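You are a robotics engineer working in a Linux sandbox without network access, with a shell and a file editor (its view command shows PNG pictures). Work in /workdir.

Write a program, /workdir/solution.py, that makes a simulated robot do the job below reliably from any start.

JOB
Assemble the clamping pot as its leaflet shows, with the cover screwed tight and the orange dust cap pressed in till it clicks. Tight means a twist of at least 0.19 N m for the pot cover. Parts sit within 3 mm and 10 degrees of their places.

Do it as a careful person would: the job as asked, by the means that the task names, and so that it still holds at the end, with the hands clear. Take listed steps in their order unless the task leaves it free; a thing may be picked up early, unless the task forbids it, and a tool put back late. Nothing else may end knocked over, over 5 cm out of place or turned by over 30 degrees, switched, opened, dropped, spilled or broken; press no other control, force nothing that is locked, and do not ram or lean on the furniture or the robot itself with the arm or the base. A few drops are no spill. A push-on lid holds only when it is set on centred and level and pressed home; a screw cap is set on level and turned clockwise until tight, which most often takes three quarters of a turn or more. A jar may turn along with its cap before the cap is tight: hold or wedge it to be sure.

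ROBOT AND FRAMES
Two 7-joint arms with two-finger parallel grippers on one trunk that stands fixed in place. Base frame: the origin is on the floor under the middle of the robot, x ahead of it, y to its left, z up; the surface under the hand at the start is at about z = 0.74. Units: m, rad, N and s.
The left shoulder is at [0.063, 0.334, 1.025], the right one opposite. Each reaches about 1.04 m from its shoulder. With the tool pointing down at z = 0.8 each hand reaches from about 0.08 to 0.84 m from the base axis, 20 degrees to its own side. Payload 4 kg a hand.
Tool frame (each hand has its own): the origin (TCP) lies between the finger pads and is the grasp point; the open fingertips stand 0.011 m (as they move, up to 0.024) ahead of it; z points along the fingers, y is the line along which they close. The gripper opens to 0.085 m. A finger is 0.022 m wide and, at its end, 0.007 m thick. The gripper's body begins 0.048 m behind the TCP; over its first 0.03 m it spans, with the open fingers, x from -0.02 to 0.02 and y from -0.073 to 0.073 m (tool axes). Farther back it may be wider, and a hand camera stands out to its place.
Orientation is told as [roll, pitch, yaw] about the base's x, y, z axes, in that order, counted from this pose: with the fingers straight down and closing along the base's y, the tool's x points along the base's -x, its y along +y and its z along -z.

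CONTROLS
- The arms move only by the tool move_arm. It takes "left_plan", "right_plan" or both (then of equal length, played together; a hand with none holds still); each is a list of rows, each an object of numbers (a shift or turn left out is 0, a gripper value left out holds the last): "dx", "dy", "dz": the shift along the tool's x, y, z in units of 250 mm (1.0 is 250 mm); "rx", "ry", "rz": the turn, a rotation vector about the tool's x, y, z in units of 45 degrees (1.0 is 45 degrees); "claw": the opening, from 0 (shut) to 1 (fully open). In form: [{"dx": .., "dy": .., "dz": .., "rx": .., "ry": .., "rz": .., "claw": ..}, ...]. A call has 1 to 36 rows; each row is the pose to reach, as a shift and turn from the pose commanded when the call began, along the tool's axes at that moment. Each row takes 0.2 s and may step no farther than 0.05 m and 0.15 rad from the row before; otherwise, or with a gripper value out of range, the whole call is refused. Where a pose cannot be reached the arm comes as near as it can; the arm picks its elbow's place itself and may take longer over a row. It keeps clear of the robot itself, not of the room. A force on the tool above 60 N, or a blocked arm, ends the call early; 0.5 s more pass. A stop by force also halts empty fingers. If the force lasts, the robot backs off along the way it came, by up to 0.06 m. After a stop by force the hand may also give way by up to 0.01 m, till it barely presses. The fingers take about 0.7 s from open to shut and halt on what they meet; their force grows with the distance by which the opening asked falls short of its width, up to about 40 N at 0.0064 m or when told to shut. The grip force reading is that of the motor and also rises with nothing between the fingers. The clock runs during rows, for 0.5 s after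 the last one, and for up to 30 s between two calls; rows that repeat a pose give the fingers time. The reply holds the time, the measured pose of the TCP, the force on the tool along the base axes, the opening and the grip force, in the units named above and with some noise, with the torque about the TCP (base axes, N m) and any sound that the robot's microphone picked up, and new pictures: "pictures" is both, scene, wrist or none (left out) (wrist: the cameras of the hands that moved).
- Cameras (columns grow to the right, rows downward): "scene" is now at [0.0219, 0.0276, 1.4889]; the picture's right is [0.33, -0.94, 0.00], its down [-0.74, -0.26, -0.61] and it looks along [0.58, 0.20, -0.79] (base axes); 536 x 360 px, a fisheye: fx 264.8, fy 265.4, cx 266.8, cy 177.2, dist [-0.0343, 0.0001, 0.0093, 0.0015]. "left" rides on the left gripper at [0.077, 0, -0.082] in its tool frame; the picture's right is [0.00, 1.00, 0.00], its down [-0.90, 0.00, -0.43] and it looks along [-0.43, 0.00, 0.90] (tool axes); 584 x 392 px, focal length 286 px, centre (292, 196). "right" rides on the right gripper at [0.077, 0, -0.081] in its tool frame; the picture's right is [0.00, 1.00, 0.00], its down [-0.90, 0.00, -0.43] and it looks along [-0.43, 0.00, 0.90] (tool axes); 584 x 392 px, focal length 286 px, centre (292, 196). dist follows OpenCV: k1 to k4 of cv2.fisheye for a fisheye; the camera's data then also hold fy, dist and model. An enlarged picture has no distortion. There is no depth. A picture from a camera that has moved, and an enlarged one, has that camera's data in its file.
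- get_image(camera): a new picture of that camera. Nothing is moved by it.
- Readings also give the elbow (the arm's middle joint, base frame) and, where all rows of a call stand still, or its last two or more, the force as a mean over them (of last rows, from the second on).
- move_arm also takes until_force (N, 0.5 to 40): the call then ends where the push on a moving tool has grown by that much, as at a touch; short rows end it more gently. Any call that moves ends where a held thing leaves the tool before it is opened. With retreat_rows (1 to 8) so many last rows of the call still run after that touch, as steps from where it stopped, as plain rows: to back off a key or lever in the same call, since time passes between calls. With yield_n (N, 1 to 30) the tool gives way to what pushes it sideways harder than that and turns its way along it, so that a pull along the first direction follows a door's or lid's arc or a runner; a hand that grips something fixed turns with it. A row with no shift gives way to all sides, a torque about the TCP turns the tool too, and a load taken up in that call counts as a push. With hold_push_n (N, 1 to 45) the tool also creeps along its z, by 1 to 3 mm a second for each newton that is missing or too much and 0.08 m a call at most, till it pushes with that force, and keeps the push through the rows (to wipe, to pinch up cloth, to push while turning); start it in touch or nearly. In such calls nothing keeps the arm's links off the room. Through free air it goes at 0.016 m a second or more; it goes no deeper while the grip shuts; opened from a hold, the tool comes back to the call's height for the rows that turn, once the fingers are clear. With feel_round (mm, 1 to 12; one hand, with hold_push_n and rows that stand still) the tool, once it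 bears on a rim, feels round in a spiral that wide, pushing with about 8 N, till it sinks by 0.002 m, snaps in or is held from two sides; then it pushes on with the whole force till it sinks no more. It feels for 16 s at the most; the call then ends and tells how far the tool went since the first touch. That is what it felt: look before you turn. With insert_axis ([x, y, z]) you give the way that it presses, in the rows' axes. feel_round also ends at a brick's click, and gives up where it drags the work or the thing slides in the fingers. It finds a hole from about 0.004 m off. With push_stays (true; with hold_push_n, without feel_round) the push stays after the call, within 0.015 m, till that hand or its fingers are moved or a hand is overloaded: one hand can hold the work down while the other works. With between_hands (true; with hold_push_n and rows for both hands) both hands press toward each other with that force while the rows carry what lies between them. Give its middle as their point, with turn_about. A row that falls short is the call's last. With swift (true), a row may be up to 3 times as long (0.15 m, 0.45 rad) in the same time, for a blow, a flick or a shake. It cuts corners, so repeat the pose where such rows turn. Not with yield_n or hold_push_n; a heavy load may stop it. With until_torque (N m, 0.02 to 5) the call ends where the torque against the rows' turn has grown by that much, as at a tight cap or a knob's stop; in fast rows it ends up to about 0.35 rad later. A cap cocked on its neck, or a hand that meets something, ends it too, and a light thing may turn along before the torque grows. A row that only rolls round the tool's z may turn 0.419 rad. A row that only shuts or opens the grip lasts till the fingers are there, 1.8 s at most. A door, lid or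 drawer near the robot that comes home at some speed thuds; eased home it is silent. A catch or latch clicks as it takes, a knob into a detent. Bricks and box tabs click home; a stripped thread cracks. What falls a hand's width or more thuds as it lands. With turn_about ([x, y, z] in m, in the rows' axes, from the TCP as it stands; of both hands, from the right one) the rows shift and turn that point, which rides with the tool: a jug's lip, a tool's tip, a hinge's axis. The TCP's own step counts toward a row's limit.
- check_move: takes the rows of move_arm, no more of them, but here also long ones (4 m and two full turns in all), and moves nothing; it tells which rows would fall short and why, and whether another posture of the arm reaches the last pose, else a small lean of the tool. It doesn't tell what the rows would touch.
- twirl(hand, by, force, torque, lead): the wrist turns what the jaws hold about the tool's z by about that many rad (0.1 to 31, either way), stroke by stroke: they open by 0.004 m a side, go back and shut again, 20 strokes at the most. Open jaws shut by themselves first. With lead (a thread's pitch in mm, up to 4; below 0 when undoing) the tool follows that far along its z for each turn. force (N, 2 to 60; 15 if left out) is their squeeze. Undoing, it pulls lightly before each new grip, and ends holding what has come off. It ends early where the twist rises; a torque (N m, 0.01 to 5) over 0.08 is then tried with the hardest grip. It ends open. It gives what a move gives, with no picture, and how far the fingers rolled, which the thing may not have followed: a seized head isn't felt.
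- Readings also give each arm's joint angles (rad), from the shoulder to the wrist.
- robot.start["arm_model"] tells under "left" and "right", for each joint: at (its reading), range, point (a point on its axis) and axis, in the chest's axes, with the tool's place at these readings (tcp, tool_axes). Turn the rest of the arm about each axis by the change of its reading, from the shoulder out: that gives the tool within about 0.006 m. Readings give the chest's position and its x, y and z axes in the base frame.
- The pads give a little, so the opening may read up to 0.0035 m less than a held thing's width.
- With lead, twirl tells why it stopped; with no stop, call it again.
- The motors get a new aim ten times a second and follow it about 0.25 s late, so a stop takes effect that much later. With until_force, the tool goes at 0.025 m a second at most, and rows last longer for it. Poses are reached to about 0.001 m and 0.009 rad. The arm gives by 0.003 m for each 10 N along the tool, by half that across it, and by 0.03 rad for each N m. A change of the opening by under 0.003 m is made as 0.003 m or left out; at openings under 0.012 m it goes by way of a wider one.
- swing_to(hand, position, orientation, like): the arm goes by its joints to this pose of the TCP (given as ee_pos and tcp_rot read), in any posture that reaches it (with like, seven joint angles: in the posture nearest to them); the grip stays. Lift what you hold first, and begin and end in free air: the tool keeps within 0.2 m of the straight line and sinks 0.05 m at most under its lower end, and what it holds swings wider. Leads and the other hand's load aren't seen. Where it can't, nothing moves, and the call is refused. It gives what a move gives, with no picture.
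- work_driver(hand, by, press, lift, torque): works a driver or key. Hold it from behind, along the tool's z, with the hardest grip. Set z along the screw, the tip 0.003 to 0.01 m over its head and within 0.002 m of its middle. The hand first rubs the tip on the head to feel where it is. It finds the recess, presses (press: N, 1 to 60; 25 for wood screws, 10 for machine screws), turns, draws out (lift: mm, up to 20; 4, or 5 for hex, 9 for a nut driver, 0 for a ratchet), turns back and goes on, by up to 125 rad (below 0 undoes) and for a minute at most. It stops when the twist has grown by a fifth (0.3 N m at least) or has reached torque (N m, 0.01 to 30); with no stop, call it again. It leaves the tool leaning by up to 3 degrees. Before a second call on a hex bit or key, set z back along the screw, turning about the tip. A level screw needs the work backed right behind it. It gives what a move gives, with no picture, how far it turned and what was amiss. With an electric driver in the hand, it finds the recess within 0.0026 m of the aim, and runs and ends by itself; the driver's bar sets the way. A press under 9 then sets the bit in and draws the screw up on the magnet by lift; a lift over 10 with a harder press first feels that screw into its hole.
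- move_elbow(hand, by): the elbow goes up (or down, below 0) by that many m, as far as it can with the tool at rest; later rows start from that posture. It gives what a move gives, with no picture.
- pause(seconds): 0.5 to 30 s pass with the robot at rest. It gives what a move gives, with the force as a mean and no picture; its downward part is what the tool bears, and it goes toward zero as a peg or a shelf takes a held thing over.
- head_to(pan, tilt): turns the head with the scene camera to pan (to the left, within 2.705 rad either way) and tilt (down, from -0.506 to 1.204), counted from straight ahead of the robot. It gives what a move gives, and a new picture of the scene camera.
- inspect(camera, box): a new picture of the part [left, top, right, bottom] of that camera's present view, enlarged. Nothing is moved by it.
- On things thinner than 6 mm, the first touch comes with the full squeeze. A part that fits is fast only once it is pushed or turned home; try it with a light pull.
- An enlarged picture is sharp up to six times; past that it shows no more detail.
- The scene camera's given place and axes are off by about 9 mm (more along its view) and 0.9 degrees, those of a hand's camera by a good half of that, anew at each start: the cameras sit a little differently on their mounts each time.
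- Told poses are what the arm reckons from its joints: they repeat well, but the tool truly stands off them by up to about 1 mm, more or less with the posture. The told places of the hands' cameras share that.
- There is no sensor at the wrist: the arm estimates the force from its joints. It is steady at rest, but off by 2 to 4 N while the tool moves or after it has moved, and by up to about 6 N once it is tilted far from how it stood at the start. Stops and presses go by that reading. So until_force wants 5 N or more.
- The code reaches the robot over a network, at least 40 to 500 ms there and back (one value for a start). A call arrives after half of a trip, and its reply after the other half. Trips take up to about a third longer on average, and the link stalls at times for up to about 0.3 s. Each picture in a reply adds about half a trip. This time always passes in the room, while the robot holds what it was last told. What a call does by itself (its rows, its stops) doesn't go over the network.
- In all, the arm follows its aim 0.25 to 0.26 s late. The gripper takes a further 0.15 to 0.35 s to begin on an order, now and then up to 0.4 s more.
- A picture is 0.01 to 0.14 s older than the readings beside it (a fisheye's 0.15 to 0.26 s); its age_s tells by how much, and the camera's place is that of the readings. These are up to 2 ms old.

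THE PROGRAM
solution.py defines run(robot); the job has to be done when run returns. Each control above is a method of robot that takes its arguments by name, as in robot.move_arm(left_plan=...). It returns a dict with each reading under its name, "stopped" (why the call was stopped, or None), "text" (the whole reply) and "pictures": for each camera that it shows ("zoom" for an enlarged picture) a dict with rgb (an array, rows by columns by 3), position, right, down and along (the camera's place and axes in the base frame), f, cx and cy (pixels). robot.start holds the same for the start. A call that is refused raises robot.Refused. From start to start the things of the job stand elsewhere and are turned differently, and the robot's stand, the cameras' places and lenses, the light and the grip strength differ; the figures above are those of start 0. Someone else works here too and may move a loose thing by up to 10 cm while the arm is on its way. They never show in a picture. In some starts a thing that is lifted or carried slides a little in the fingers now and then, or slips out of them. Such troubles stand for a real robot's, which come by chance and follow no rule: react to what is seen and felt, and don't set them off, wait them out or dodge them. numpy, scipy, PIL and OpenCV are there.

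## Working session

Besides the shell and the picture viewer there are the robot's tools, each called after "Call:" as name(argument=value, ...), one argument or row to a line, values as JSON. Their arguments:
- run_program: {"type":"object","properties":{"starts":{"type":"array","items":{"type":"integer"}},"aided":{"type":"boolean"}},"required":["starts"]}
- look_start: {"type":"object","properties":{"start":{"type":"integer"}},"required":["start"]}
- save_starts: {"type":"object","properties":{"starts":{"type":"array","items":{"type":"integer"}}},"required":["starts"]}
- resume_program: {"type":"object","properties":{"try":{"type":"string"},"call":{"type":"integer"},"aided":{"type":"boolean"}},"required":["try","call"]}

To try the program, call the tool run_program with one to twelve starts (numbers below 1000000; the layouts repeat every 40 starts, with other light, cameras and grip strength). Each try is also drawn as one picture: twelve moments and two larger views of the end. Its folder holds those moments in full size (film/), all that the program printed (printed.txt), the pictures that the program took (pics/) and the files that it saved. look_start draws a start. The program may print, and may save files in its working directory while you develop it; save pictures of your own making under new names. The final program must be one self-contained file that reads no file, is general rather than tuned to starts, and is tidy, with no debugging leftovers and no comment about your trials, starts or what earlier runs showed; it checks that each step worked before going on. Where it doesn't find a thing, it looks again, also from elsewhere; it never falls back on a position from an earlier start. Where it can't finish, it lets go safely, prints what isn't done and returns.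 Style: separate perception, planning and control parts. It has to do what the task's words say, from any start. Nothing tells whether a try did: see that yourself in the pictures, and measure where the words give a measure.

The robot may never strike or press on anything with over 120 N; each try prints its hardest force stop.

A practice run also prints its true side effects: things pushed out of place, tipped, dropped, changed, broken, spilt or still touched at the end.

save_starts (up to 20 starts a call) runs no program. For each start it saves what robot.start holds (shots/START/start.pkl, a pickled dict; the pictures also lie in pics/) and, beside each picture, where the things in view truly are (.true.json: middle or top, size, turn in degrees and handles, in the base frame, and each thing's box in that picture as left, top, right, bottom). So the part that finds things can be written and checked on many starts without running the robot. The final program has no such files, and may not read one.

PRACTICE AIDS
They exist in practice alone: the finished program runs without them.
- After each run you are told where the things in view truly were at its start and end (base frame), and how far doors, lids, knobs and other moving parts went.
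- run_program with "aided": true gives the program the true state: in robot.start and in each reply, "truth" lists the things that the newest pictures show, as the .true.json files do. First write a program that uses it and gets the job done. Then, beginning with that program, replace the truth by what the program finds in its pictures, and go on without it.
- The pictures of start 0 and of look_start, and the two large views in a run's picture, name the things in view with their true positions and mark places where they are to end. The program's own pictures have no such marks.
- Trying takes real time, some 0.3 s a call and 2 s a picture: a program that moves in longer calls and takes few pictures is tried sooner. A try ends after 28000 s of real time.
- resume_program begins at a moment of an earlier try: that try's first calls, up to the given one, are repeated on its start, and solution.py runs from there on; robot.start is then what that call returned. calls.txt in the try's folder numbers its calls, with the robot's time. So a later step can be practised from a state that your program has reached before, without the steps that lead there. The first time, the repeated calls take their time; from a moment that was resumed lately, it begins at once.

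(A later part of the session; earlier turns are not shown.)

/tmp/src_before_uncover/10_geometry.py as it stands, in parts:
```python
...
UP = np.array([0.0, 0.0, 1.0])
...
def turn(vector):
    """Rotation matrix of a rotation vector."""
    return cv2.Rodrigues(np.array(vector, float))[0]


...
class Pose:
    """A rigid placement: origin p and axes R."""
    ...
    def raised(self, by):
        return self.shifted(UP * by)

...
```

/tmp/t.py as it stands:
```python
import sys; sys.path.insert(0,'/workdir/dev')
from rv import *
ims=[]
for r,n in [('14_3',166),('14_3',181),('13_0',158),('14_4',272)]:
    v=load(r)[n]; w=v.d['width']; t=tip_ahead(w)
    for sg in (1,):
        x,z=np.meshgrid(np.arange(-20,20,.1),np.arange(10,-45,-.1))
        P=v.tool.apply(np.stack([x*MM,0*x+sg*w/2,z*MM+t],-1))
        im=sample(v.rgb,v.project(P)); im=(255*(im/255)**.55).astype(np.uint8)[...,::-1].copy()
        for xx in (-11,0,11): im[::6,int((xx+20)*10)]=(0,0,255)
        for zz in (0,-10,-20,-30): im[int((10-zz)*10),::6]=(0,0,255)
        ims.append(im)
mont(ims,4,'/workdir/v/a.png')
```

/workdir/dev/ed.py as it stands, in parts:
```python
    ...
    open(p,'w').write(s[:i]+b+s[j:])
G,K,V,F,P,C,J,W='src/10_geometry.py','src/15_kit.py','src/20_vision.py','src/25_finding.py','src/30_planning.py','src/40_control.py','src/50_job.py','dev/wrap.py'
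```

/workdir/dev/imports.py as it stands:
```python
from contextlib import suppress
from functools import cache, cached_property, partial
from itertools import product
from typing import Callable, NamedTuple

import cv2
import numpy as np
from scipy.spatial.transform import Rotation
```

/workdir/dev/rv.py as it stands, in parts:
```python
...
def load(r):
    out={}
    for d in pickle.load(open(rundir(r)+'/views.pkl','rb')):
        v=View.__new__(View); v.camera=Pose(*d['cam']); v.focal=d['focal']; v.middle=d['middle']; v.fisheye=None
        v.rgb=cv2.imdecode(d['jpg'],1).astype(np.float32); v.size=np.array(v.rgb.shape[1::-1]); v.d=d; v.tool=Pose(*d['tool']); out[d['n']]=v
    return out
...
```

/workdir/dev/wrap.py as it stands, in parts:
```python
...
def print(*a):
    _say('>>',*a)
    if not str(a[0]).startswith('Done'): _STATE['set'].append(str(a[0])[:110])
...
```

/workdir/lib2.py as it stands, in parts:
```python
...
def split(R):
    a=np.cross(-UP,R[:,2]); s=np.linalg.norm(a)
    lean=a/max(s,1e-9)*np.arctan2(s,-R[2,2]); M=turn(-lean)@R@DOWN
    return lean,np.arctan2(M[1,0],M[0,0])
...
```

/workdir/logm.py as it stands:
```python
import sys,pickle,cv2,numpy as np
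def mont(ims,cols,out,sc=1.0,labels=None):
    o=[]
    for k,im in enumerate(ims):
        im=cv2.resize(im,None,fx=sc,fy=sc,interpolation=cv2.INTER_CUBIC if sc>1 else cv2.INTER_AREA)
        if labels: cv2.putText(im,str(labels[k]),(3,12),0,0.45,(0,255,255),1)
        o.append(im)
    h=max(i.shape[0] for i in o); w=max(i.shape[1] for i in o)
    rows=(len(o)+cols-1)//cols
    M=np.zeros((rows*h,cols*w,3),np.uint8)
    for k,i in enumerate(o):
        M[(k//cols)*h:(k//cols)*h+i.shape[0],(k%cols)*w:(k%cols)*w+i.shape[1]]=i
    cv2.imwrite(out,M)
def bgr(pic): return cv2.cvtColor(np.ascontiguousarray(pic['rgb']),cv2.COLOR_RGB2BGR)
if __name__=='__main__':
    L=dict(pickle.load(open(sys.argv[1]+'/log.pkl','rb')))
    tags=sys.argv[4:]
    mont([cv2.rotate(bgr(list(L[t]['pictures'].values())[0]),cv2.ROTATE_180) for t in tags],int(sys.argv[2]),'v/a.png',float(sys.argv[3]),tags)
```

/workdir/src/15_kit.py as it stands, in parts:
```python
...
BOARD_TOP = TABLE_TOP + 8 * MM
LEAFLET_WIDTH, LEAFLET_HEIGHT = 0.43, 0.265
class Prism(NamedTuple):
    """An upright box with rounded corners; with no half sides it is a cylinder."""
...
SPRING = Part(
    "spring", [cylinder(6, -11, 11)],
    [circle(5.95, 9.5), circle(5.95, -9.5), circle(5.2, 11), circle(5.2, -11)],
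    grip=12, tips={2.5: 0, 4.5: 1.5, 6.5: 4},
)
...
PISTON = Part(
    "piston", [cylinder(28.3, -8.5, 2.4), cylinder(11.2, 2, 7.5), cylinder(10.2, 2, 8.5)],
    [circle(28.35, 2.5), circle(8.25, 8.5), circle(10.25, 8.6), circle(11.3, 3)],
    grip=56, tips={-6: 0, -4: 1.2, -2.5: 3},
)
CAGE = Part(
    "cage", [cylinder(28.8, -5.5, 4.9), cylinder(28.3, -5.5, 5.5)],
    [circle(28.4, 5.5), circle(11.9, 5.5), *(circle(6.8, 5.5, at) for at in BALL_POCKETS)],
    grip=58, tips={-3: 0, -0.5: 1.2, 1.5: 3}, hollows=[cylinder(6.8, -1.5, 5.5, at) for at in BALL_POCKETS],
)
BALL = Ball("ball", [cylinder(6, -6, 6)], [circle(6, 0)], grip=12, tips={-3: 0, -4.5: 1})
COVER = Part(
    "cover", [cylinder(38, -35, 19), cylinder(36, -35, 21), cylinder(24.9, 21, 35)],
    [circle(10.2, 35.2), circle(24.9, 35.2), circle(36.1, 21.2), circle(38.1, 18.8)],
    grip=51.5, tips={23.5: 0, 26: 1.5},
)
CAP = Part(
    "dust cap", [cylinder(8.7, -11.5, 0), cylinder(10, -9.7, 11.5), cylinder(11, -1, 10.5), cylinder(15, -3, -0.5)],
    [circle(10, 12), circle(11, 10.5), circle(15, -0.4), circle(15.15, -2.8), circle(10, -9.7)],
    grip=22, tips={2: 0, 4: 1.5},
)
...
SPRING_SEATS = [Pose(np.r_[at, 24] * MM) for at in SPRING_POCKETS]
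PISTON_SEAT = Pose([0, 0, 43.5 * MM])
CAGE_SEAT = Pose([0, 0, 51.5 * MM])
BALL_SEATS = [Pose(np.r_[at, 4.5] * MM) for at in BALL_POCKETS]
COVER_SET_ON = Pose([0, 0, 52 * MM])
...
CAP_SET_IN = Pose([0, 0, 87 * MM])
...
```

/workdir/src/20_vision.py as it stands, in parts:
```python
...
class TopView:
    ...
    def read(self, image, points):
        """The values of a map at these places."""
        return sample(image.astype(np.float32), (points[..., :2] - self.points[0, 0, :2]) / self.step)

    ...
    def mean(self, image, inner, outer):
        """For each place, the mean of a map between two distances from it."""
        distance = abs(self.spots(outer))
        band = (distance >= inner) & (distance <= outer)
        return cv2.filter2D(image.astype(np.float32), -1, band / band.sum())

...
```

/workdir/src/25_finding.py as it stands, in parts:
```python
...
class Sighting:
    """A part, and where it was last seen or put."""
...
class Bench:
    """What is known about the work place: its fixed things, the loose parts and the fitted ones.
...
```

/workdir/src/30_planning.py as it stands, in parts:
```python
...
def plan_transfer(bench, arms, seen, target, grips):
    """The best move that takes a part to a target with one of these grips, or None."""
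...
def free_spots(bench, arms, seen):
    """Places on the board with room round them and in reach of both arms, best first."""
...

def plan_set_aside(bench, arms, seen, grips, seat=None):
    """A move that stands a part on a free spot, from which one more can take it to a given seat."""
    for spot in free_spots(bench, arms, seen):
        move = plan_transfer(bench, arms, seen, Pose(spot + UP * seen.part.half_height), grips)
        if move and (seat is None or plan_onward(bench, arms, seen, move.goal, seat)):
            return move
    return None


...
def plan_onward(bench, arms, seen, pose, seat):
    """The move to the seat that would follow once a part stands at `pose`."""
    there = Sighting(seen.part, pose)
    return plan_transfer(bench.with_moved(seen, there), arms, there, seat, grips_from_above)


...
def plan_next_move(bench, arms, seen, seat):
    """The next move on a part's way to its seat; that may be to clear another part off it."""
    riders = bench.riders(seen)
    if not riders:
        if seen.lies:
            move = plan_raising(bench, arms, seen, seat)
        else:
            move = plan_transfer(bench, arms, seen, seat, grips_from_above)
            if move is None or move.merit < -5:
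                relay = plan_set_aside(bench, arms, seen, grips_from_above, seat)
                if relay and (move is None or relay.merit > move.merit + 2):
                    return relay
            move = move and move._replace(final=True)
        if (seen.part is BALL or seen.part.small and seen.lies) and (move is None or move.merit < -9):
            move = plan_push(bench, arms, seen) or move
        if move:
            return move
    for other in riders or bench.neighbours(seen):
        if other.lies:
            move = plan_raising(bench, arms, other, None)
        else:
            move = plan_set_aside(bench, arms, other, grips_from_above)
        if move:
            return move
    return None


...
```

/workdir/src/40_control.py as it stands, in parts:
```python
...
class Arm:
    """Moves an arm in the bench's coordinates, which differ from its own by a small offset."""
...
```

View /workdir/v/a.png

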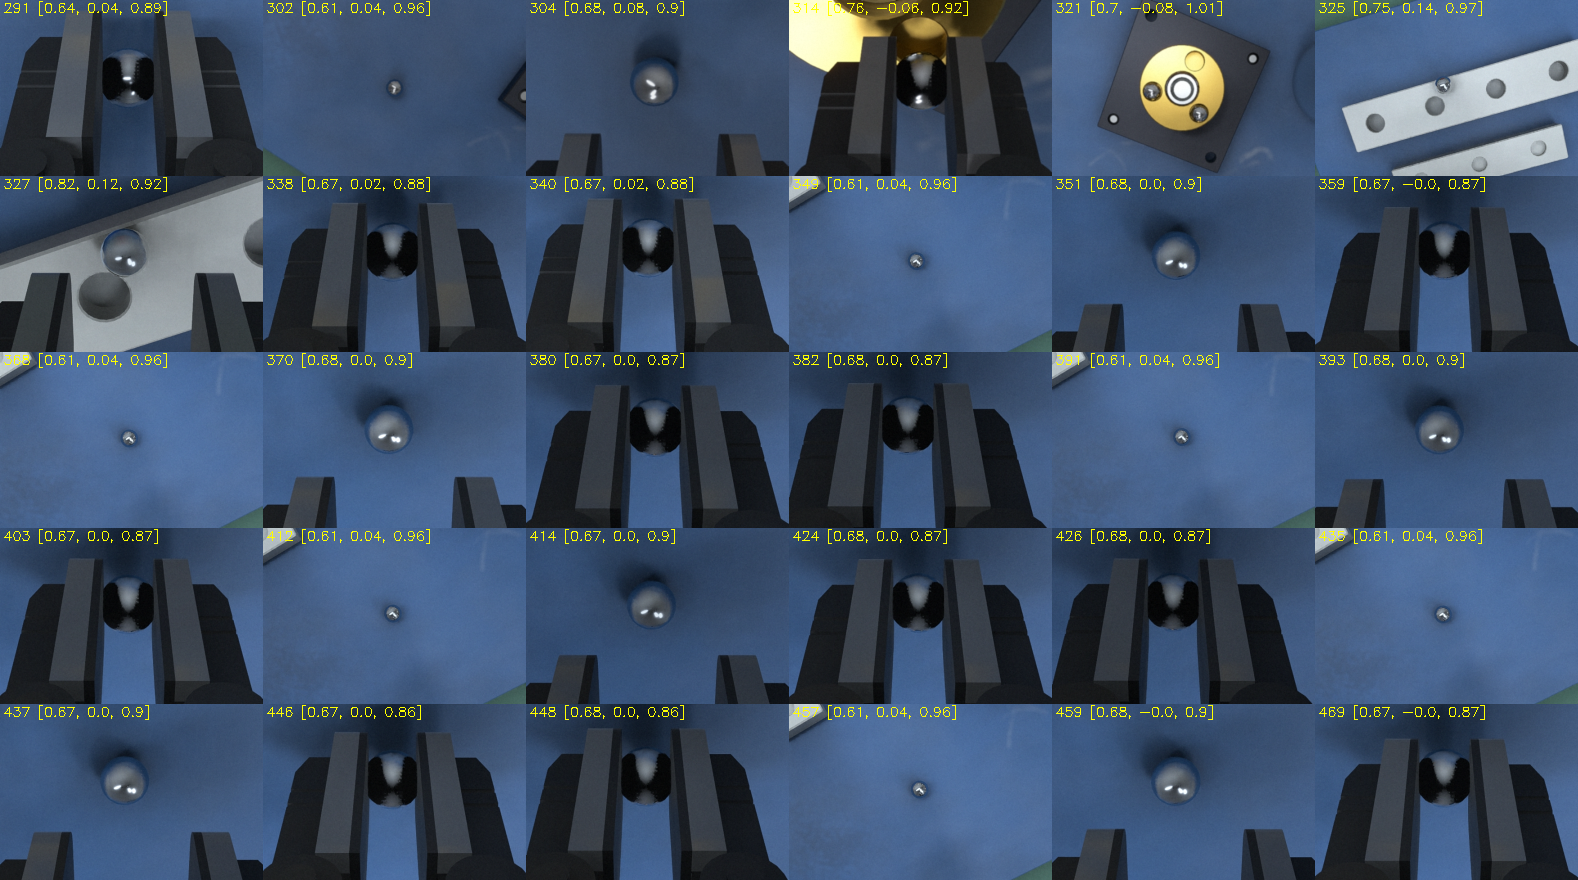

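```bash
cd /workdir && cat dev/t_plan.py; sed -n 172,195p src/15_kit.py; grep -h "clamping pot base" -r runs/0[5-7]*/*.txt | head -2; python - <<'E'
import glob,json,collections
c=collections.Counter()
for f in glob.glob('/workdir/shots/*/pics/000_scene.true.json'):
    T=json.load(open(f)); T=T if isinstance(T,list) else T.get('things',T)
    for t in T:
        if t['name']=='clamping pot base': c[tuple(round(x,2) for x in (t.get('centre') or t.get('middle'))[:2])]+=1
print(sorted(c.items()))
E
```

```text
import sys; sys.path.insert(0,'/workdir/dev')
from base import *
import time,json
N={'die spring':SPRING,'pot piston':PISTON,'ball cage':CAGE,'steel ball':BALL,'pot cover':COVER,'dust cap':CAP}
class R: pass
for s in map(int,sys.argv[1:]):
    r=R(); r.start=pickle.load(open(f'/workdir/shots/{s}/start.pkl','rb')); arms=[Arm(r,'left'),Arm(r,'right')]
    for a in arms: a.aim=a.rest
    L=log(s); B=np.array([t['centre'] for t in L[0][1]['truth'] if t['name']=='clamping pot base'][0]); B[2]=.748
    sv=View(L[0][1]['pic']); bench=Bench(Pose(B),find_leaflet(sv,find_board(sv)))
    for k,(t,o) in enumerate(L):
        if t.startswith('top') and (s,o['side']) in CAL:
            v=cview(s,o); b2=Bench(bench.base,[]); f=[f for f in b2.update(v) if f.part is N[o['target']['name']] and gap(f.pose.p,o['target']['centre'])<.008]
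            if f: bench.loose.append(measure(v,cview(s,L[k+1][1]),b2,f[0]))
    out=[]; t0=time.time()
    for part,seats in((SPRING,SPRING_SEATS),(PISTON,[PISTON_SEAT]),(CAGE,[CAGE_SEAT]),(BALL,[CAGE_SEAT@x.raised(.005) for x in BALL_SEATS]),(COVER,[COVER_SET_ON]),(CAP,[CAP_SEAT])):
        for seat in seats:
            c=[x for x in bench.loose if x.part is part]
            if not c: continue
            seen=c[0]
            for k in range(5):
                t1=time.time(); m=plan_next_move(bench,arms,seen,bench.base@seat)
                if m is None: out.append(f'{part.name} NONE {np.round(seen.pose.p-B,3)}'); bench.loose.remove(seen); break
                out.append(f'{m.seen.part.name[:3]}{"" if m.final else "~"}:{m.arm.side[0]}{m.merit:.1f}/{m.pick.tilt:.1f},{m.place.tilt:.1f}'+(f'[{time.time()-t1:.0f}s]' if time.time()-t1>2 else ''))
                bench.loose.remove(m.seen); new=Sighting(m.seen.part,m.goal); (bench.fitted if m.final else bench.loose).append(new); m.arm.aim=m.place
                if m.final: break
                if m.seen is seen: seen=new
    print(s,B[:2],' '.join(out),'%.0fs'%(time.time()-t0))
    [circle(10, 12), circle(11, 10.5), circle(15, -0.4), circle(15.15, -2.8), circle(10, -9.7)],
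    grip=22, tips={2: 0, 4: 1.5},
)
# The angles from upright at which a part rests once it has fallen over.
FALLEN_TILTS = {SPRING: [np.radians(90)], CAP: [np.radians(53), np.radians(110)]}

# Where the middles of the parts belong (m): in the base's axes, the balls in the cage's.
SPRING_SEATS = [Pose(np.r_[at, 24] * MM) for at in SPRING_POCKETS]
PISTON_SEAT = Pose([0, 0, 43.5 * MM])
CAGE_SEAT = Pose([0, 0, 51.5 * MM])
BALL_SEATS = [Pose(np.r_[at, 4.5] * MM) for at in BALL_POCKETS]
COVER_SET_ON = Pose([0, 0, 52 * MM])
COVER_SEAT = Pose([0, 0, 47 * MM])
CAP_SET_IN = Pose([0, 0, 87 * MM])
CAP_SEAT = Pose([0, 0, 85.5 * MM])
THREAD_PITCH_MM = 1.5
[((0.55, -0.18), 1), ((0.55, -0.03), 5), ((0.55, 0.02), 2), ((0.6, -0.13), 2), ((0.6, -0.08), 1), ((0.6, -0.03), 3), ((0.65, -0.18), 2), ((0.65, -0.08), 1), ((0.65, 0.02), 2), ((0.7, -0.18), 1)]
```

```bash
cd /workdir && cat > dev/t_relay.py <<'E'
"""planner only: does each part get from a free spot to its seat without going round in circles?"""
exec(open('/workdir/dev/rv.py').read().split("if __name__")[0])
from multiprocessing import Pool
class R: pass
def one(a):
    x,y,yaw,dy=a
    r=R(); r.start=pickle.load(open('/workdir/shots/0/start.pkl','rb')); arms=[Arm(r,'right'),Arm(r,'left')]
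    for a in arms: a.aim=a.rest
    base=Pose([x,y,BOARD_TOP]); out=[]
    wall=[Prism(0.0,LEAFLET_HEIGHT*(k+1)/5,0.0,(.05,LEAFLET_WIDTH/2),np.array([.22+.024*k,dy]),0) for k in range(5)]
    bench=Bench(base,wall); cage=base@CAGE_SEAT@Pose([0,0,0],turn(UP*yaw))
    for part,seats in((SPRING,[base@s for s in SPRING_SEATS]),(PISTON,[base@PISTON_SEAT]),(CAGE,[cage]),(BALL,[(cage@s).raised(.005) for s in BALL_SEATS]),(COVER,[base@COVER_SET_ON]),(CAP,[base@CAP_SET_IN])):
        for seat in seats:
            seen=Sighting(part,Pose(base.p+[-.09,.12,part.half_height])); bench.loose=[seen]; note=''
            for k in range(4):
                m=plan_next_move(bench,arms,seen,seat)
                if m is None: note+='NONE'; break
                for a in arms: a.parked=a is not m.arm; a.aim=a.rest
                m.arm.aim=m.place
                if m.final: note+='%s%.1f'%(m.arm.side[0],m.merit); break
                note+='~'; seen=Sighting(part,m.goal); bench.loose=[seen]
            else:
                d=plan_transfer(bench,arms,seen,seat,grips_from_above); note+='LOOP(%s)'%(d and '%.1f'%d.merit)
            bench.loose=[]; bench.fitted.append(Sighting(part,seat.raised(-.005) if part is BALL else seat)); out.append(part.name[0]+':'+note)
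    return '%.2f %.2f %.2f %.2f '%(x,y,yaw,dy)+' '.join(out)
if __name__=='__main__':
    with Pool(8) as P:
        for l in P.imap(one,list(product((.55,.65,.7),(-.18,-.08,.02),(-.05,.05),(-.15,)))): print(l,flush=True)
E
nproc; time python dev/t_relay.py; grep -n "LEAFLET_" src/15_kit.py; grep -h "leaflet middle" -r /dev/null; grep -h "MOVE ball.*final" runs/0[5-7]*/log.txt | awk '{print $8}' | sort -n | head -20 | tr '\n' ' '
```

```text
2
0.55 -0.18 -0.05 -0.15 s:r-0.3 s:r-0.3 s:r-0.4 s:r-0.3 p:r-0.3 c:r-0.1 b:r-1.1 b:r-1.1 b:r-1.1 c:r-0.1 d:r-0.1
0.55 -0.18 0.05 -0.15 s:r-0.3 s:r-0.3 s:r-0.4 s:r-0.3 p:r-0.3 c:r-0.1 b:r-1.1 b:r-1.1 b:r-1.1 c:r-0.1 d:r-0.1
0.55 -0.08 -0.05 -0.15 s:r-0.3 s:r-0.3 s:r-0.4 s:r-0.3 p:r-0.3 c:r-0.1 b:r-1.1 b:r-1.1 b:r-1.1 c:r-0.1 d:r-0.1
0.55 -0.08 0.05 -0.15 s:r-0.3 s:r-0.3 s:r-0.4 s:r-0.3 p:r-0.3 c:r-0.1 b:r-1.1 b:r-1.1 b:r-1.1 c:r-0.1 d:r-0.1
0.55 0.02 -0.05 -0.15 s:r-0.4 s:r-0.4 s:r-0.4 s:r-0.4 p:r-0.3 c:r-0.1 b:r-1.1 b:r-1.1 b:r-1.1 c:r-0.1 d:r-0.1
0.55 0.02 0.05 -0.15 s:r-0.4 s:r-0.4 s:r-0.4 s:r-0.4 p:r-0.3 c:r-0.1 b:r-1.1 b:r-1.0 b:r-1.0 c:r-0.0 d:r-0.0
0.65 -0.18 -0.05 -0.15 s:r-0.3 s:r-0.3 s:r-0.3 s:r-0.3 p:r-0.2 c:r-0.1 b:r-1.1 b:r-1.1 b:r-1.1 c:r-0.1 d:r-0.1
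0.65 -0.18 0.05 -0.15 s:r-0.3 s:r-0.3 s:r-0.3 s:r-0.3 p:r-0.2 c:r-0.1 b:r-1.1 b:r-1.0 b:r-1.0 c:r-0.0 d:r-0.0
0.65 -0.08 -0.05 -0.15 s:r-0.3 s:r-0.3 s:r-0.3 s:r-0.3 p:r-0.3 c:r-0.1 b:r-1.2 b:r-1.1 b:r-1.1 c:r-0.1 d:r-0.1
0.65 -0.08 0.05 -0.15 s:r-0.3 s:r-0.3 s:r-0.3 s:r-0.3 p:r-0.3 c:r-0.1 b:r-1.2 b:r-1.0 b:r-1.0 c:r-0.0 d:r-0.0
0.65 0.02 -0.05 -0.15 s:l-0.5 s:l-0.3 s:l-0.3 s:l-0.8 p:l-0.1 c:l-0.2 b:l-1.6 b:l-1.0 b:l-1.2 c:l-0.3 d:l-0.4
0.65 0.02 0.05 -0.15 s:l-0.5 s:l-0.3 s:l-0.3 s:l-0.8 p:l-0.1 c:l-0.2 b:l-1.6 b:l-1.0 b:l-1.3 c:l-0.3 d:l-0.4
0.70 -0.18 -0.05 -0.15 s:r-0.6 s:r-0.3 s:r-0.3 s:r-0.4 p:r-0.2 c:r-0.1 b:r-1.5 b:r-1.1 b:r-1.1 c:r-0.2 d:r-0.3
0.70 -0.18 0.05 -0.15 s:r-0.6 s:r-0.3 s:r-0.3 s:r-0.4 p:r-0.2 c:r-0.1 b:r-1.5 b:r-1.0 b:r-1.0 c:r-0.2 d:r-0.3
0.70 -0.08 -0.05 -0.15 s:r-1.5 s:r-0.7 s:r-0.5 s:r-0.9 p:r-0.8 c:r-0.6 b:r-3.5 b:r-1.6 b:r-1.3 c:r-0.9 d:r-0.8
0.70 -0.08 0.05 -0.15 s:r-1.5 s:r-0.7 s:r-0.5 s:r-0.9 p:r-0.8 c:r-0.6 b:r-4.4 b:r-1.6 b:r-1.4 c:r-0.9 d:r-0.8
0.70 0.02 -0.05 -0.15 s:l-2.3 s:l-0.8 s:l-1.1 s:l-2.0 p:l-2.1 c:l-2.1 b:l-4.8 b:l-1.8 b:l-4.4 c:l-1.1 d:l-2.7
0.70 0.02 0.05 -0.15 s:l-2.3 s:l-0.8 s:l-1.1 s:l-2.0 p:l-2.1 c:l-2.1 b:l-4.8 b:l-1.8 b:l-4.5 c:l-1.1 d:l-2.7
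8:LEAFLET_WIDTH, LEAFLET_HEIGHT = 0.43, 0.265
-7.9 -4.9 -4.8 -4.8 -4.8 -4.8 -4.7 -4.7 -4.6 -4.6 -4.6 -4.6 -4.6 -4.6 -4.6 -4.6 -4.5 -4.5 -4.5 -4.4 
real	0m5.981s
user	0m11.244s
sys	0m0.218s
```

```bash
cd /workdir && cat > /tmp/ed1.py <<'E'
def sub(f,a,b):
    s=open(f).read(); assert s.count(a)==1,(f,a,s.count(a)); open(f,'w').write(s.replace(a,b))
sub('src/30_planning.py','''def plan_set_aside(bench, arms, seen, grips, seat=None):
    """A move that stands a part on a free spot, from which one more can take it to a given seat."""
    for spot in free_spots(bench, arms, seen):
        move = plan_transfer(bench, arms, seen, Pose(spot + UP * seen.part.half_height), grips)
        if move and (seat is None or plan_onward(bench, arms, seen, move.goal, seat)):
            return move
    return None
''','''def plan_set_aside(bench, arms, seen, grips, seat=None, least=-np.inf):
    """A move that stands a part on a free spot, from which one more can take it to a given seat.

    Both moves must have more than the `least` merit.
    """
    for spot in free_spots(bench, arms, seen):
        move = plan_transfer(bench, arms, seen, Pose(spot + UP * seen.part.half_height), grips)
        onward = plan_onward(bench, arms, seen, move.goal, seat) if move and seat else move
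        if onward and min(move.merit, onward.merit) > least:
            return move
    return None
''')
sub('src/30_planning.py','''                relay = plan_set_aside(bench, arms, seen, grips_from_above, seat)
                if relay and (move is None or relay.merit > move.merit + 2):
                    return relay
''','''                relay = plan_set_aside(bench, arms, seen, grips_from_above, seat, move.merit + 2 if move else -np.inf)
                if relay:
                    return relay
''')
E
sed -i 's/product((.55,.65,.7),(-.18,-.08,.02),(-.05,.05),(-.15,))/product((.7,.71,.72,.73,.74),(-.08,-.03,.02),(-.07,.07),(-.15,))/; s/Pool(8)/Pool(2)/' dev/t_relay.py
echo BEFORE; python dev/t_relay.py; python /tmp/ed1.py; echo AFTER; python dev/t_relay.py; grep -n "class Pose" -A8 src/10_geometry.py; python - <<'E'
import glob,pickle,numpy as np
P=[]
for f in glob.glob('/workdir/shots/*/start.pkl'):
    s=pickle.load(open(f,'rb')); P.append(np.r_[s['chest position'],s['arm_model']['left']['point'][1]])
print(np.min(P,0),np.max(P,0))
E
grep -h " cal " runs/0[3-7]*/log.txt | sed 's/.*\] \[\([0-9.]*\), \([-0-9.]*\), 748.0\].*/\1 \2/' | awk '{printf "%d %d\n", int($1/10+.5), ($2<0?int($2/10-.5):int($2/10+.5))}' | sort | uniq -c | sort -k2n | tail -8
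```

```text
BEFORE
0.70 -0.08 -0.07 -0.15 s:r-1.5 s:r-0.7 s:r-0.5 s:r-0.9 p:r-0.8 c:r-0.6 b:r-3.5 b:r-1.6 b:r-1.3 c:r-0.9 d:r-0.8
0.70 -0.08 0.07 -0.15 s:r-1.5 s:r-0.7 s:r-0.5 s:r-0.9 p:r-0.8 c:r-0.6 b:r-4.4 b:r-1.6 b:r-1.4 c:r-0.9 d:r-0.8
0.70 -0.03 -0.07 -0.15 s:r-1.8 s:r-1.6 s:r-1.2 s:r-2.2 p:r-2.4 c:r-2.2 b:r-4.7 b:r-4.4 b:r-2.3 c:r-1.1 d:r-2.6
0.70 -0.03 0.07 -0.15 s:r-1.8 s:r-1.6 s:r-1.2 s:r-2.2 p:r-2.4 c:r-2.1 b:r-4.8 b:r-3.8 b:r-2.2 c:r-1.0 d:r-2.6
0.70 0.02 -0.07 -0.15 s:l-2.3 s:l-0.8 s:l-1.1 s:l-2.0 p:l-2.1 c:l-2.2 b:l-4.8 b:l-1.8 b:l-4.4 c:l-1.1 d:l-2.7
0.70 0.02 0.07 -0.15 s:l-2.3 s:l-0.8 s:l-1.1 s:l-2.0 p:l-2.1 c:l-2.1 b:l-4.8 b:l-1.8 b:l-4.5 c:l-1.1 d:l-2.7
0.71 -0.08 -0.07 -0.15 s:r-1.6 s:r-1.0 s:r-0.8 s:r-1.3 p:r-1.0 c:r-0.9 b:r-4.6 b:r-1.9 b:r-1.6 c:r-0.9 d:r-2.4
0.71 -0.08 0.07 -0.15 s:r-1.6 s:r-1.0 s:r-0.8 s:r-1.3 p:r-1.0 c:r-0.9 b:r-4.6 b:r-1.9 b:r-1.6 c:r-0.9 d:r-2.4
0.71 -0.03 -0.07 -0.15 s:r-2.0 s:r-1.8 s:r-1.2 s:r-2.4 p:r-2.5 c:r-2.3 b:r-4.9 b:r-4.6 b:r-3.1 c:r-1.2 d:r-2.8
0.71 -0.03 0.07 -0.15 s:r-2.0 s:r-1.8 s:r-1.2 s:r-2.4 p:r-2.5 c:r-2.3 b:r-4.9 b:r-4.5 b:r-3.6 c:r-1.2 d:r-2.8
0.71 0.02 -0.07 -0.15 s:r-2.3 s:l-1.8 s:l-1.9 s:l-2.1 p:l-2.3 c:l-2.3 b:l-5.0 b:l-3.1 b:l-4.6 c:l-1.2 d:l-2.8
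0.71 0.02 0.07 -0.15 s:r-2.3 s:l-1.8 s:l-1.9 s:l-2.1 p:l-2.3 c:l-2.3 b:l-5.0 b:l-3.1 b:l-4.6 c:l-1.2 d:l-2.8
0.72 -0.08 -0.07 -0.15 s:r-1.8 s:r-1.3 s:r-1.1 s:r-2.1 p:r-2.3 c:r-2.2 b:r-4.7 b:r-3.6 b:r-2.0 c:r-1.0 d:r-2.6
0.72 -0.08 0.07 -0.15 s:r-1.8 s:r-1.3 s:r-1.1 s:r-2.1 p:r-2.3 c:r-2.2 b:r-4.7 b:r-3.2 b:r-2.0 c:r-1.0 d:r-2.6
0.72 -0.03 -0.07 -0.15 s:r-2.2 s:r-1.9 s:r-1.2 s:r-3.2 p:r-2.6 c:r-2.5 b:NONE b:r-4.8 b:r-4.4 c:r-1.5 d:r-3.0
0.72 -0.03 0.07 -0.15 s:r-2.2 s:r-1.9 s:r-1.2 s:r-3.2 p:r-2.6 c:r-2.4 b:NONE b:r-4.7 b:r-4.4 c:r-1.4 d:r-3.0
0.72 0.02 -0.07 -0.15 s:r-2.5 s:l-2.0 s:l-2.0 s:l-2.3 p:l-2.5 c:l-2.5 b:NONE b:l-4.5 b:l-4.7 c:l-1.4 d:l-3.0
0.72 0.02 0.07 -0.15 s:r-2.5 s:l-2.0 s:l-2.0 s:l-2.3 p:l-2.5 c:l-2.5 b:NONE b:l-4.5 b:l-4.8 c:l-1.4 d:l-3.0
0.73 -0.08 -0.07 -0.15 s:r-2.0 s:r-1.6 s:r-1.2 s:r-2.3 p:r-2.4 c:r-2.2 b:r-4.9 b:r-4.5 b:r-2.8 c:r-1.2 d:r-2.8
0.73 -0.08 0.07 -0.15 s:r-2.0 s:r-1.6 s:r-1.2 s:r-2.3 p:r-2.4 c:r-2.2 b:r-4.9 b:r-4.4 b:r-2.9 c:r-1.2 d:r-2.8
0.73 -0.03 -0.07 -0.15 s:r-2.3 s:r-2.2 s:r-1.3 s:r-3.3 p:r-2.9 c:r-2.6 b:NONE b:~~~~LOOP(-6.0) b:~~~~LOOP(-5.7) c:r-2.9 d:r-3.2
0.73 -0.03 0.07 -0.15 s:r-2.3 s:r-2.2 s:r-1.3 s:r-3.3 p:r-2.9 c:r-2.6 b:NONE b:~~~~LOOP(-5.9) b:~~~~LOOP(-5.7) c:r-2.9 d:r-3.2
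0.73 0.02 -0.07 -0.15 s:r-2.7 s:l-2.1 s:l-2.3 s:l-2.4 p:l-2.7 c:l-2.7 b:NONE b:l-4.7 b:l-4.9 c:l-1.6 d:l-3.2
0.73 0.02 0.07 -0.15 s:r-2.7 s:l-2.1 s:l-2.3 s:l-2.4 p:l-2.7 c:l-2.7 b:NONE b:l-4.6 b:l-4.9 c:l-1.6 d:l-3.2
0.74 -0.08 -0.07 -0.15 s:r-2.2 s:r-1.8 s:r-1.2 s:r-2.9 p:r-2.6 c:r-2.4 b:NONE b:r-4.7 b:r-4.4 c:r-1.3 d:r-2.9
0.74 -0.08 0.07 -0.15 s:r-2.2 s:r-1.8 s:r-1.2 s:r-2.9 p:r-2.6 c:r-2.4 b:NONE b:r-4.6 b:r-4.4 c:r-1.3 d:r-2.9
0.74 -0.03 -0.07 -0.15 s:r-2.4 s:r-2.6 s:r-1.6 s:l-3.9 p:r-4.0 c:r-2.9 b:NONE b:NONE b:~~~~LOOP(-5.8) c:r-3.2 d:r-4.8
0.74 -0.03 0.07 -0.15 s:r-2.4 s:r-2.6 s:r-1.6 s:l-3.9 p:r-4.0 c:r-3.0 b:NONE b:NONE b:~~~~LOOP(-5.9) c:r-3.2 d:r-4.8
0.74 0.02 -0.07 -0.15 s:r-2.8 s:l-2.3 s:l-2.5 s:l-2.6 p:l-2.8 c:l-2.9 b:NONE b:l-4.8 b:NONE c:l-3.3 d:l-4.8
0.74 0.02 0.07 -0.15 s:r-2.8 s:l-2.3 s:l-2.5 s:l-2.6 p:l-2.8 c:l-2.8 b:NONE b:l-4.8 b:NONE c:l-3.3 d:l-4.8
AFTER
0.70 -0.08 -0.07 -0.15 s:r-1.5 s:r-0.7 s:r-0.5 s:r-0.9 p:r-0.8 c:r-0.6 b:r-3.5 b:r-1.6 b:r-1.3 c:r-0.9 d:r-0.8
0.70 -0.08 0.07 -0.15 s:r-1.5 s:r-0.7 s:r-0.5 s:r-0.9 p:r-0.8 c:r-0.6 b:r-4.4 b:r-1.6 b:r-1.4 c:r-0.9 d:r-0.8
0.70 -0.03 -0.07 -0.15 s:r-1.8 s:r-1.6 s:r-1.2 s:r-2.2 p:r-2.4 c:r-2.2 b:r-4.7 b:r-4.4 b:r-2.3 c:r-1.1 d:r-2.6
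0.70 -0.03 0.07 -0.15 s:r-1.8 s:r-1.6 s:r-1.2 s:r-2.2 p:r-2.4 c:r-2.1 b:r-4.8 b:r-3.8 b:r-2.2 c:r-1.0 d:r-2.6
0.70 0.02 -0.07 -0.15 s:l-2.3 s:l-0.8 s:l-1.1 s:l-2.0 p:l-2.1 c:l-2.2 b:l-4.8 b:l-1.8 b:l-4.4 c:l-1.1 d:l-2.7
0.70 0.02 0.07 -0.15 s:l-2.3 s:l-0.8 s:l-1.1 s:l-2.0 p:l-2.1 c:l-2.1 b:l-4.8 b:l-1.8 b:l-4.5 c:l-1.1 d:l-2.7
0.71 -0.08 -0.07 -0.15 s:r-1.6 s:r-1.0 s:r-0.8 s:r-1.3 p:r-1.0 c:r-0.9 b:r-4.6 b:r-1.9 b:r-1.6 c:r-0.9 d:r-2.4
0.71 -0.08 0.07 -0.15 s:r-1.6 s:r-1.0 s:r-0.8 s:r-1.3 p:r-1.0 c:r-0.9 b:r-4.6 b:r-1.9 b:r-1.6 c:r-0.9 d:r-2.4
0.71 -0.03 -0.07 -0.15 s:r-2.0 s:r-1.8 s:r-1.2 s:r-2.4 p:r-2.5 c:r-2.3 b:r-4.9 b:r-4.6 b:r-3.1 c:r-1.2 d:r-2.8
0.71 -0.03 0.07 -0.15 s:r-2.0 s:r-1.8 s:r-1.2 s:r-2.4 p:r-2.5 c:r-2.3 b:r-4.9 b:r-4.5 b:r-3.6 c:r-1.2 d:r-2.8
0.71 0.02 -0.07 -0.15 s:r-2.3 s:l-1.8 s:l-1.9 s:l-2.1 p:l-2.3 c:l-2.3 b:l-5.0 b:l-3.1 b:l-4.6 c:l-1.2 d:l-2.8
0.71 0.02 0.07 -0.15 s:r-2.3 s:l-1.8 s:l-1.9 s:l-2.1 p:l-2.3 c:l-2.3 b:l-5.0 b:l-3.1 b:l-4.6 c:l-1.2 d:l-2.8
0.72 -0.08 -0.07 -0.15 s:r-1.8 s:r-1.3 s:r-1.1 s:r-2.1 p:r-2.3 c:r-2.2 b:r-4.7 b:r-3.6 b:r-2.0 c:r-1.0 d:r-2.6
0.72 -0.08 0.07 -0.15 s:r-1.8 s:r-1.3 s:r-1.1 s:r-2.1 p:r-2.3 c:r-2.2 b:r-4.7 b:r-3.2 b:r-2.0 c:r-1.0 d:r-2.6
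0.72 -0.03 -0.07 -0.15 s:r-2.2 s:r-1.9 s:r-1.2 s:r-3.2 p:r-2.6 c:r-2.5 b:NONE b:r-4.8 b:r-4.4 c:r-1.5 d:r-3.0
0.72 -0.03 0.07 -0.15 s:r-2.2 s:r-1.9 s:r-1.2 s:r-3.2 p:r-2.6 c:r-2.4 b:NONE b:r-4.7 b:r-4.4 c:r-1.4 d:r-3.0
0.72 0.02 -0.07 -0.15 s:r-2.5 s:l-2.0 s:l-2.0 s:l-2.3 p:l-2.5 c:l-2.5 b:NONE b:l-4.5 b:l-4.7 c:l-1.4 d:l-3.0
0.72 0.02 0.07 -0.15 s:r-2.5 s:l-2.0 s:l-2.0 s:l-2.3 p:l-2.5 c:l-2.5 b:NONE b:l-4.5 b:l-4.8 c:l-1.4 d:l-3.0
0.73 -0.08 -0.07 -0.15 s:r-2.0 s:r-1.6 s:r-1.2 s:r-2.3 p:r-2.4 c:r-2.2 b:r-4.9 b:r-4.5 b:r-2.8 c:r-1.2 d:r-2.8
0.73 -0.08 0.07 -0.15 s:r-2.0 s:r-1.6 s:r-1.2 s:r-2.3 p:r-2.4 c:r-2.2 b:r-4.9 b:r-4.4 b:r-2.9 c:r-1.2 d:r-2.8
0.73 -0.03 -0.07 -0.15 s:r-2.3 s:r-2.2 s:r-1.3 s:r-3.3 p:r-2.9 c:r-2.6 b:NONE b:r-5.1 b:r-4.7 c:r-1.8 d:r-3.2
0.73 -0.03 0.07 -0.15 s:r-2.3 s:r-2.2 s:r-1.3 s:r-3.3 p:r-2.9 c:r-2.6 b:NONE b:r-5.0 b:r-4.8 c:r-1.8 d:r-3.2
0.73 0.02 -0.07 -0.15 s:r-2.7 s:l-2.1 s:l-2.3 s:l-2.4 p:l-2.7 c:l-2.7 b:NONE b:l-4.7 b:l-4.9 c:l-1.6 d:l-3.2
0.73 0.02 0.07 -0.15 s:r-2.7 s:l-2.1 s:l-2.3 s:l-2.4 p:l-2.7 c:l-2.7 b:NONE b:l-4.6 b:l-4.9 c:l-1.6 d:l-3.2
0.74 -0.08 -0.07 -0.15 s:r-2.2 s:r-1.8 s:r-1.2 s:r-2.9 p:r-2.6 c:r-2.4 b:NONE b:r-4.7 b:r-4.4 c:r-1.3 d:r-2.9
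0.74 -0.08 0.07 -0.15 s:r-2.2 s:r-1.8 s:r-1.2 s:r-2.9 p:r-2.6 c:r-2.4 b:NONE b:r-4.6 b:r-4.4 c:r-1.3 d:r-2.9
0.74 -0.03 -0.07 -0.15 s:r-2.4 s:r-2.6 s:r-1.6 s:l-3.9 p:r-4.0 c:r-2.9 b:NONE b:NONE b:r-5.1 c:r-2.1 d:r-4.8
0.74 -0.03 0.07 -0.15 s:r-2.4 s:r-2.6 s:r-1.6 s:l-3.9 p:r-4.0 c:r-3.0 b:NONE b:NONE b:r-5.1 c:r-2.1 d:r-4.8
0.74 0.02 -0.07 -0.15 s:r-2.8 s:l-2.3 s:l-2.5 s:l-2.6 p:l-2.8 c:l-2.9 b:NONE b:l-4.8 b:NONE c:l-3.3 d:l-4.8
0.74 0.02 0.07 -0.15 s:r-2.8 s:l-2.3 s:l-2.5 s:l-2.6 p:l-2.8 c:l-2.8 b:NONE b:l-4.8 b:NONE c:l-3.3 d:l-4.8
66:class Pose:
67-    """A rigid placement: origin p and axes R."""
68-
69-    def __init__(self, p=(0.0, 0.0, 0.0), R=None):
70-        self.p = np.array(p, float)
71-        self.R = np.eye(3) if R is None else np.array(R, float)
72-
73-    def __matmul__(self, other):
74-        return Pose(self.p + self.R @ other.p, self.R @ other.R)
[-2.0000e-04 -2.0000e-04  1.0247e+00  5.6800e-02  3.2610e-01  0.0000e+00] [2.0000e-04 1.0000e-04 1.0251e+00 6.3700e-02 3.3540e-01 0.0000e+00]
      4 65 -13
     10 65 2
     12 65 -18
     12 65 -3
     20 65 -8
      4 70 -8
      4 70 2
      6 70 -18
```

```bash
cd /workdir && sed -i 's/product((.7,.71,.72,.73,.74),(-.08,-.03,.02),(-.07,.07),(-.15,))/product((.708,.716),(-.08,.012,.02,.028),(-.06,.06+2.094,-.06+4.189),(-.15,))/' dev/t_relay.py && python dev/t_relay.py; grep -h " cal " runs/0[3-7]*/log.txt | grep -c . ; for d in runs/0[3-7]*; do [ -f $d/log.txt ] && grep -m1 " cal " $d/log.txt | grep -q "\[\(69\|70\)[0-9]\.[0-9], " && echo $d $(grep -m1 " cal " $d/log.txt | sed 's/.*\] \[/[/') $(grep "MOVE ball" $d/log.txt | awk '{print $5,$6,$8}'); done
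```

```text
0.71 -0.08 -0.06 -0.15 s:r-1.6 s:r-0.9 s:r-0.7 s:r-1.2 p:r-1.0 c:r-0.8 b:r-4.6 b:r-1.9 b:r-1.5 c:r-0.9 d:r-2.4
0.71 -0.08 2.15 -0.15 s:r-1.6 s:r-0.9 s:r-0.7 s:r-1.2 p:r-1.0 c:r-0.8 b:r-1.8 b:r-1.6 b:r-4.6 c:r-0.9 d:r-2.4
0.71 -0.08 4.13 -0.15 s:r-1.6 s:r-0.9 s:r-0.7 s:r-1.2 p:r-1.0 c:r-0.8 b:r-1.6 b:r-4.6 b:r-1.9 c:r-0.9 d:r-2.4
0.71 0.01 -0.06 -0.15 s:r-2.3 s:l-1.8 s:l-2.0 s:l-2.2 p:l-2.3 c:l-2.4 b:l-5.0 b:l-3.5 b:l-4.6 c:l-1.3 d:l-2.9
0.71 0.01 2.15 -0.15 s:r-2.3 s:l-1.8 s:l-2.0 s:l-2.2 p:l-2.3 c:l-2.3 b:l-3.4 b:l-4.7 b:l-5.0 c:l-1.3 d:l-2.9
0.71 0.01 4.13 -0.15 s:r-2.3 s:l-1.8 s:l-2.0 s:l-2.2 p:l-2.3 c:l-2.4 b:l-4.6 b:l-5.0 b:l-3.5 c:l-1.3 d:l-2.9
0.71 0.02 -0.06 -0.15 s:r-2.3 s:l-1.8 s:l-1.9 s:l-2.1 p:l-2.3 c:l-2.3 b:l-4.9 b:l-3.0 b:l-4.6 c:l-1.2 d:l-2.8
0.71 0.02 2.15 -0.15 s:r-2.3 s:l-1.8 s:l-1.9 s:l-2.1 p:l-2.3 c:l-2.3 b:l-2.5 b:l-4.6 b:l-4.9 c:l-1.2 d:l-2.8
0.71 0.02 4.13 -0.15 s:r-2.3 s:l-1.8 s:l-1.9 s:l-2.1 p:l-2.3 c:l-2.3 b:l-4.5 b:l-4.9 b:l-3.0 c:l-1.2 d:l-2.8
0.71 0.03 -0.06 -0.15 s:l-2.3 s:l-0.9 s:l-1.7 s:l-1.9 p:l-2.2 c:l-2.2 b:l-4.9 b:l-2.4 b:l-4.5 c:l-1.1 d:l-2.7
0.71 0.03 2.15 -0.15 s:l-2.3 s:l-0.9 s:l-1.7 s:l-1.9 p:l-2.2 c:l-2.2 b:l-1.9 b:l-4.5 b:l-4.8 c:l-1.1 d:l-2.7
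0.71 0.03 4.13 -0.15 s:l-2.3 s:l-0.9 s:l-1.7 s:l-1.9 p:l-2.2 c:l-2.2 b:l-4.5 b:l-4.9 b:l-2.4 c:l-1.2 d:l-2.7
0.72 -0.08 -0.06 -0.15 s:r-1.7 s:r-1.2 s:r-1.0 s:r-2.1 p:r-1.2 c:r-2.2 b:r-4.7 b:r-2.6 b:r-1.8 c:r-0.9 d:r-2.5
0.72 -0.08 2.15 -0.15 s:r-1.7 s:r-1.2 s:r-1.0 s:r-2.1 p:r-1.2 c:r-2.2 b:r-2.6 b:r-1.8 b:r-4.7 c:r-0.9 d:r-2.5
0.72 -0.08 4.13 -0.15 s:r-1.7 s:r-1.2 s:r-1.0 s:r-2.1 p:r-1.2 c:r-2.2 b:r-1.9 b:r-4.7 b:r-2.6 c:r-0.9 d:r-2.5
0.72 0.01 -0.06 -0.15 s:r-2.4 s:l-2.0 s:l-2.0 s:l-2.3 p:l-2.5 c:l-2.5 b:NONE b:l-4.4 b:l-4.9 c:l-1.4 d:l-3.0
0.72 0.01 2.15 -0.15 s:r-2.4 s:l-2.0 s:l-2.0 s:l-2.3 p:l-2.5 c:l-2.5 b:l-4.4 b:l-4.9 b:NONE c:l-1.4 d:l-3.0
0.72 0.01 4.13 -0.15 s:r-2.4 s:l-2.0 s:l-2.0 s:l-2.3 p:l-2.5 c:l-2.5 b:l-4.7 b:NONE b:l-4.4 c:l-1.5 d:l-3.0
0.72 0.02 -0.06 -0.15 s:r-2.4 s:l-1.9 s:l-2.0 s:l-2.2 p:l-2.4 c:l-2.4 b:NONE b:l-4.4 b:l-4.8 c:l-1.3 d:l-2.9
0.72 0.02 2.15 -0.15 s:r-2.4 s:l-1.9 s:l-2.0 s:l-2.2 p:l-2.4 c:l-2.4 b:l-4.3 b:l-4.8 b:NONE c:l-1.3 d:l-2.9
0.72 0.02 4.13 -0.15 s:r-2.4 s:l-1.9 s:l-2.0 s:l-2.2 p:l-2.4 c:l-2.4 b:l-4.7 b:NONE b:l-4.3 c:l-1.5 d:l-2.9
0.72 0.03 -0.06 -0.15 s:r-2.5 s:l-1.8 s:l-1.9 s:l-2.2 p:l-2.3 c:l-2.4 b:l-5.0 b:l-3.5 b:l-4.6 c:l-1.3 d:l-2.9
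0.72 0.03 2.15 -0.15 s:r-2.5 s:l-1.8 s:l-1.9 s:l-2.2 p:l-2.3 c:l-2.4 b:l-3.5 b:l-4.7 b:l-5.0 c:l-1.3 d:l-2.9
0.72 0.03 4.13 -0.15 s:r-2.5 s:l-1.8 s:l-1.9 s:l-2.2 p:l-2.3 c:l-2.4 b:l-4.6 b:l-5.0 b:l-3.5 c:l-1.3 d:l-2.9
270
runs/030_start31 [700.0, -80.6, 748.0] t0 y0 yaw 0.0028 q0.97 right final -4.5 left aside -4.6 right final -1.6 left aside -1.9 right final -1.4
runs/030_start66 [701.1, 19.5, 748.0] t0 y-0 yaw -0.0073 q0.98 left final -2.4 left final -4.5 left final -4.9
runs/034_start47 [700.7, -179.8, 748.0] t0 y-0 yaw -0.0086 q0.96 right final -1.6 left aside -7.1 right final -1.5
runs/052_start207 [700.3, -180.0, 748.0] t0 y-0 yaw -0.0040 q0.96 right final -2.0 left aside -7.1 right final -1.0
runs/055_start226 [700.7, 19.0, 748.0] t0 y0 yaw 0.0026 q0.97 left final -1.7 left final -4.4 left final -4.8
runs/055_start231 [700.4, -79.6, 748.0] t0 y0 yaw 0.0036 q0.96 right final -4.5 left aside -4.6 right final -1.6 left aside -1.9 right final -1.4
runs/056_start247 [700.5, -180.1, 748.0] t0 y0 yaw 0.0026 q0.97 right final -1.6 left aside -7.0 right final -1.6
```

```bash
cd /workdir && sed -n '/^BALL = /,/^)/p' src/15_kit.py | head -8; for D in .005 .0065 .008; do echo drop $D; sed "s/raised(.005)/raised($D)/; s/raised(-.005)/raised(-$D)/; s/product((.708,.716),(-.08,.012,.02,.028),(-.06,.06+2.094,-.06+4.189),(-.15,))/product((.70,.71,.72,.73,.74),(.015,),(.06+2.094,),(-.15,))/" dev/t_relay.py > /tmp/t.py; python /tmp/t.py | awk '{print $1,$2,$11,$12,$13}'; done; python - <<'E'
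import glob,pickle,numpy as np
P=[]
for f in glob.glob('/workdir/shots/*/start.pkl'):
    s=pickle.load(open(f,'rb')); P.append(np.r_[s['arm_model']['left']['point'][1][:2],s['arm_model']['right']['point'][1][:2]])
P=np.array(P); print(len(P),P.mean(0).round(4),P.std(0).round(4)); s=pickle.load(open('/workdir/shots/0/start.pkl','rb')); print(s['arm_model']['left']['point'][:2],s['arm_model']['left']['axis'][:2])
E
```

```text
BALL = Ball("ball", [cylinder(6, -6, 6)], [circle(6, 0)], grip=12, tips={-3: 0, -4.5: 1})
COVER = Part(
    "cover", [cylinder(38, -35, 19), cylinder(36, -35, 21), cylinder(24.9, 21, 35)],
    [circle(10.2, 35.2), circle(24.9, 35.2), circle(36.1, 21.2), circle(38.1, 18.8)],
    grip=51.5, tips={23.5: 0, 26: 1.5},
)
drop .005
0.70 0.01 b:l-1.8 b:l-4.5 b:l-4.8
0.71 0.01 b:l-3.5 b:l-4.7 b:l-5.0
0.72 0.01 b:l-4.4 b:l-5.0 b:NONE
0.73 0.01 b:l-4.6 b:l-5.1 b:NONE
0.74 0.01 b:l-4.8 b:NONE b:NONE
drop .0065
0.70 0.01 b:l-0.8 b:l-2.3 b:l-2.5
0.71 0.01 b:l-2.1 b:l-2.3 b:l-2.7
0.72 0.01 b:l-2.3 b:l-2.5 b:l-3.0
0.73 0.01 b:l-2.3 b:l-2.7 b:l-3.2
0.74 0.01 b:l-2.5 b:l-3.0 b:l-3.3
drop .008
0.70 0.01 b:l-0.9 b:l-1.9 b:l-2.2
0.71 0.01 b:l-1.7 b:l-2.1 b:l-2.4
0.72 0.01 b:l-1.9 b:l-2.2 b:l-3.0
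0.73 0.01 b:l-2.1 b:l-2.4 b:l-3.2
0.74 0.01 b:l-2.3 b:l-3.0 b:l-3.3
20 [ 0.0607  0.3345  0.0605 -0.3349] [0.0022 0.002  0.0021 0.0004]
[[0.06, 0.33, -0.1284], [0.063, 0.3345, 0.0]] [[0.0, 0.0, -1.0], [0.5515, 0.8342, 0.0]]
```

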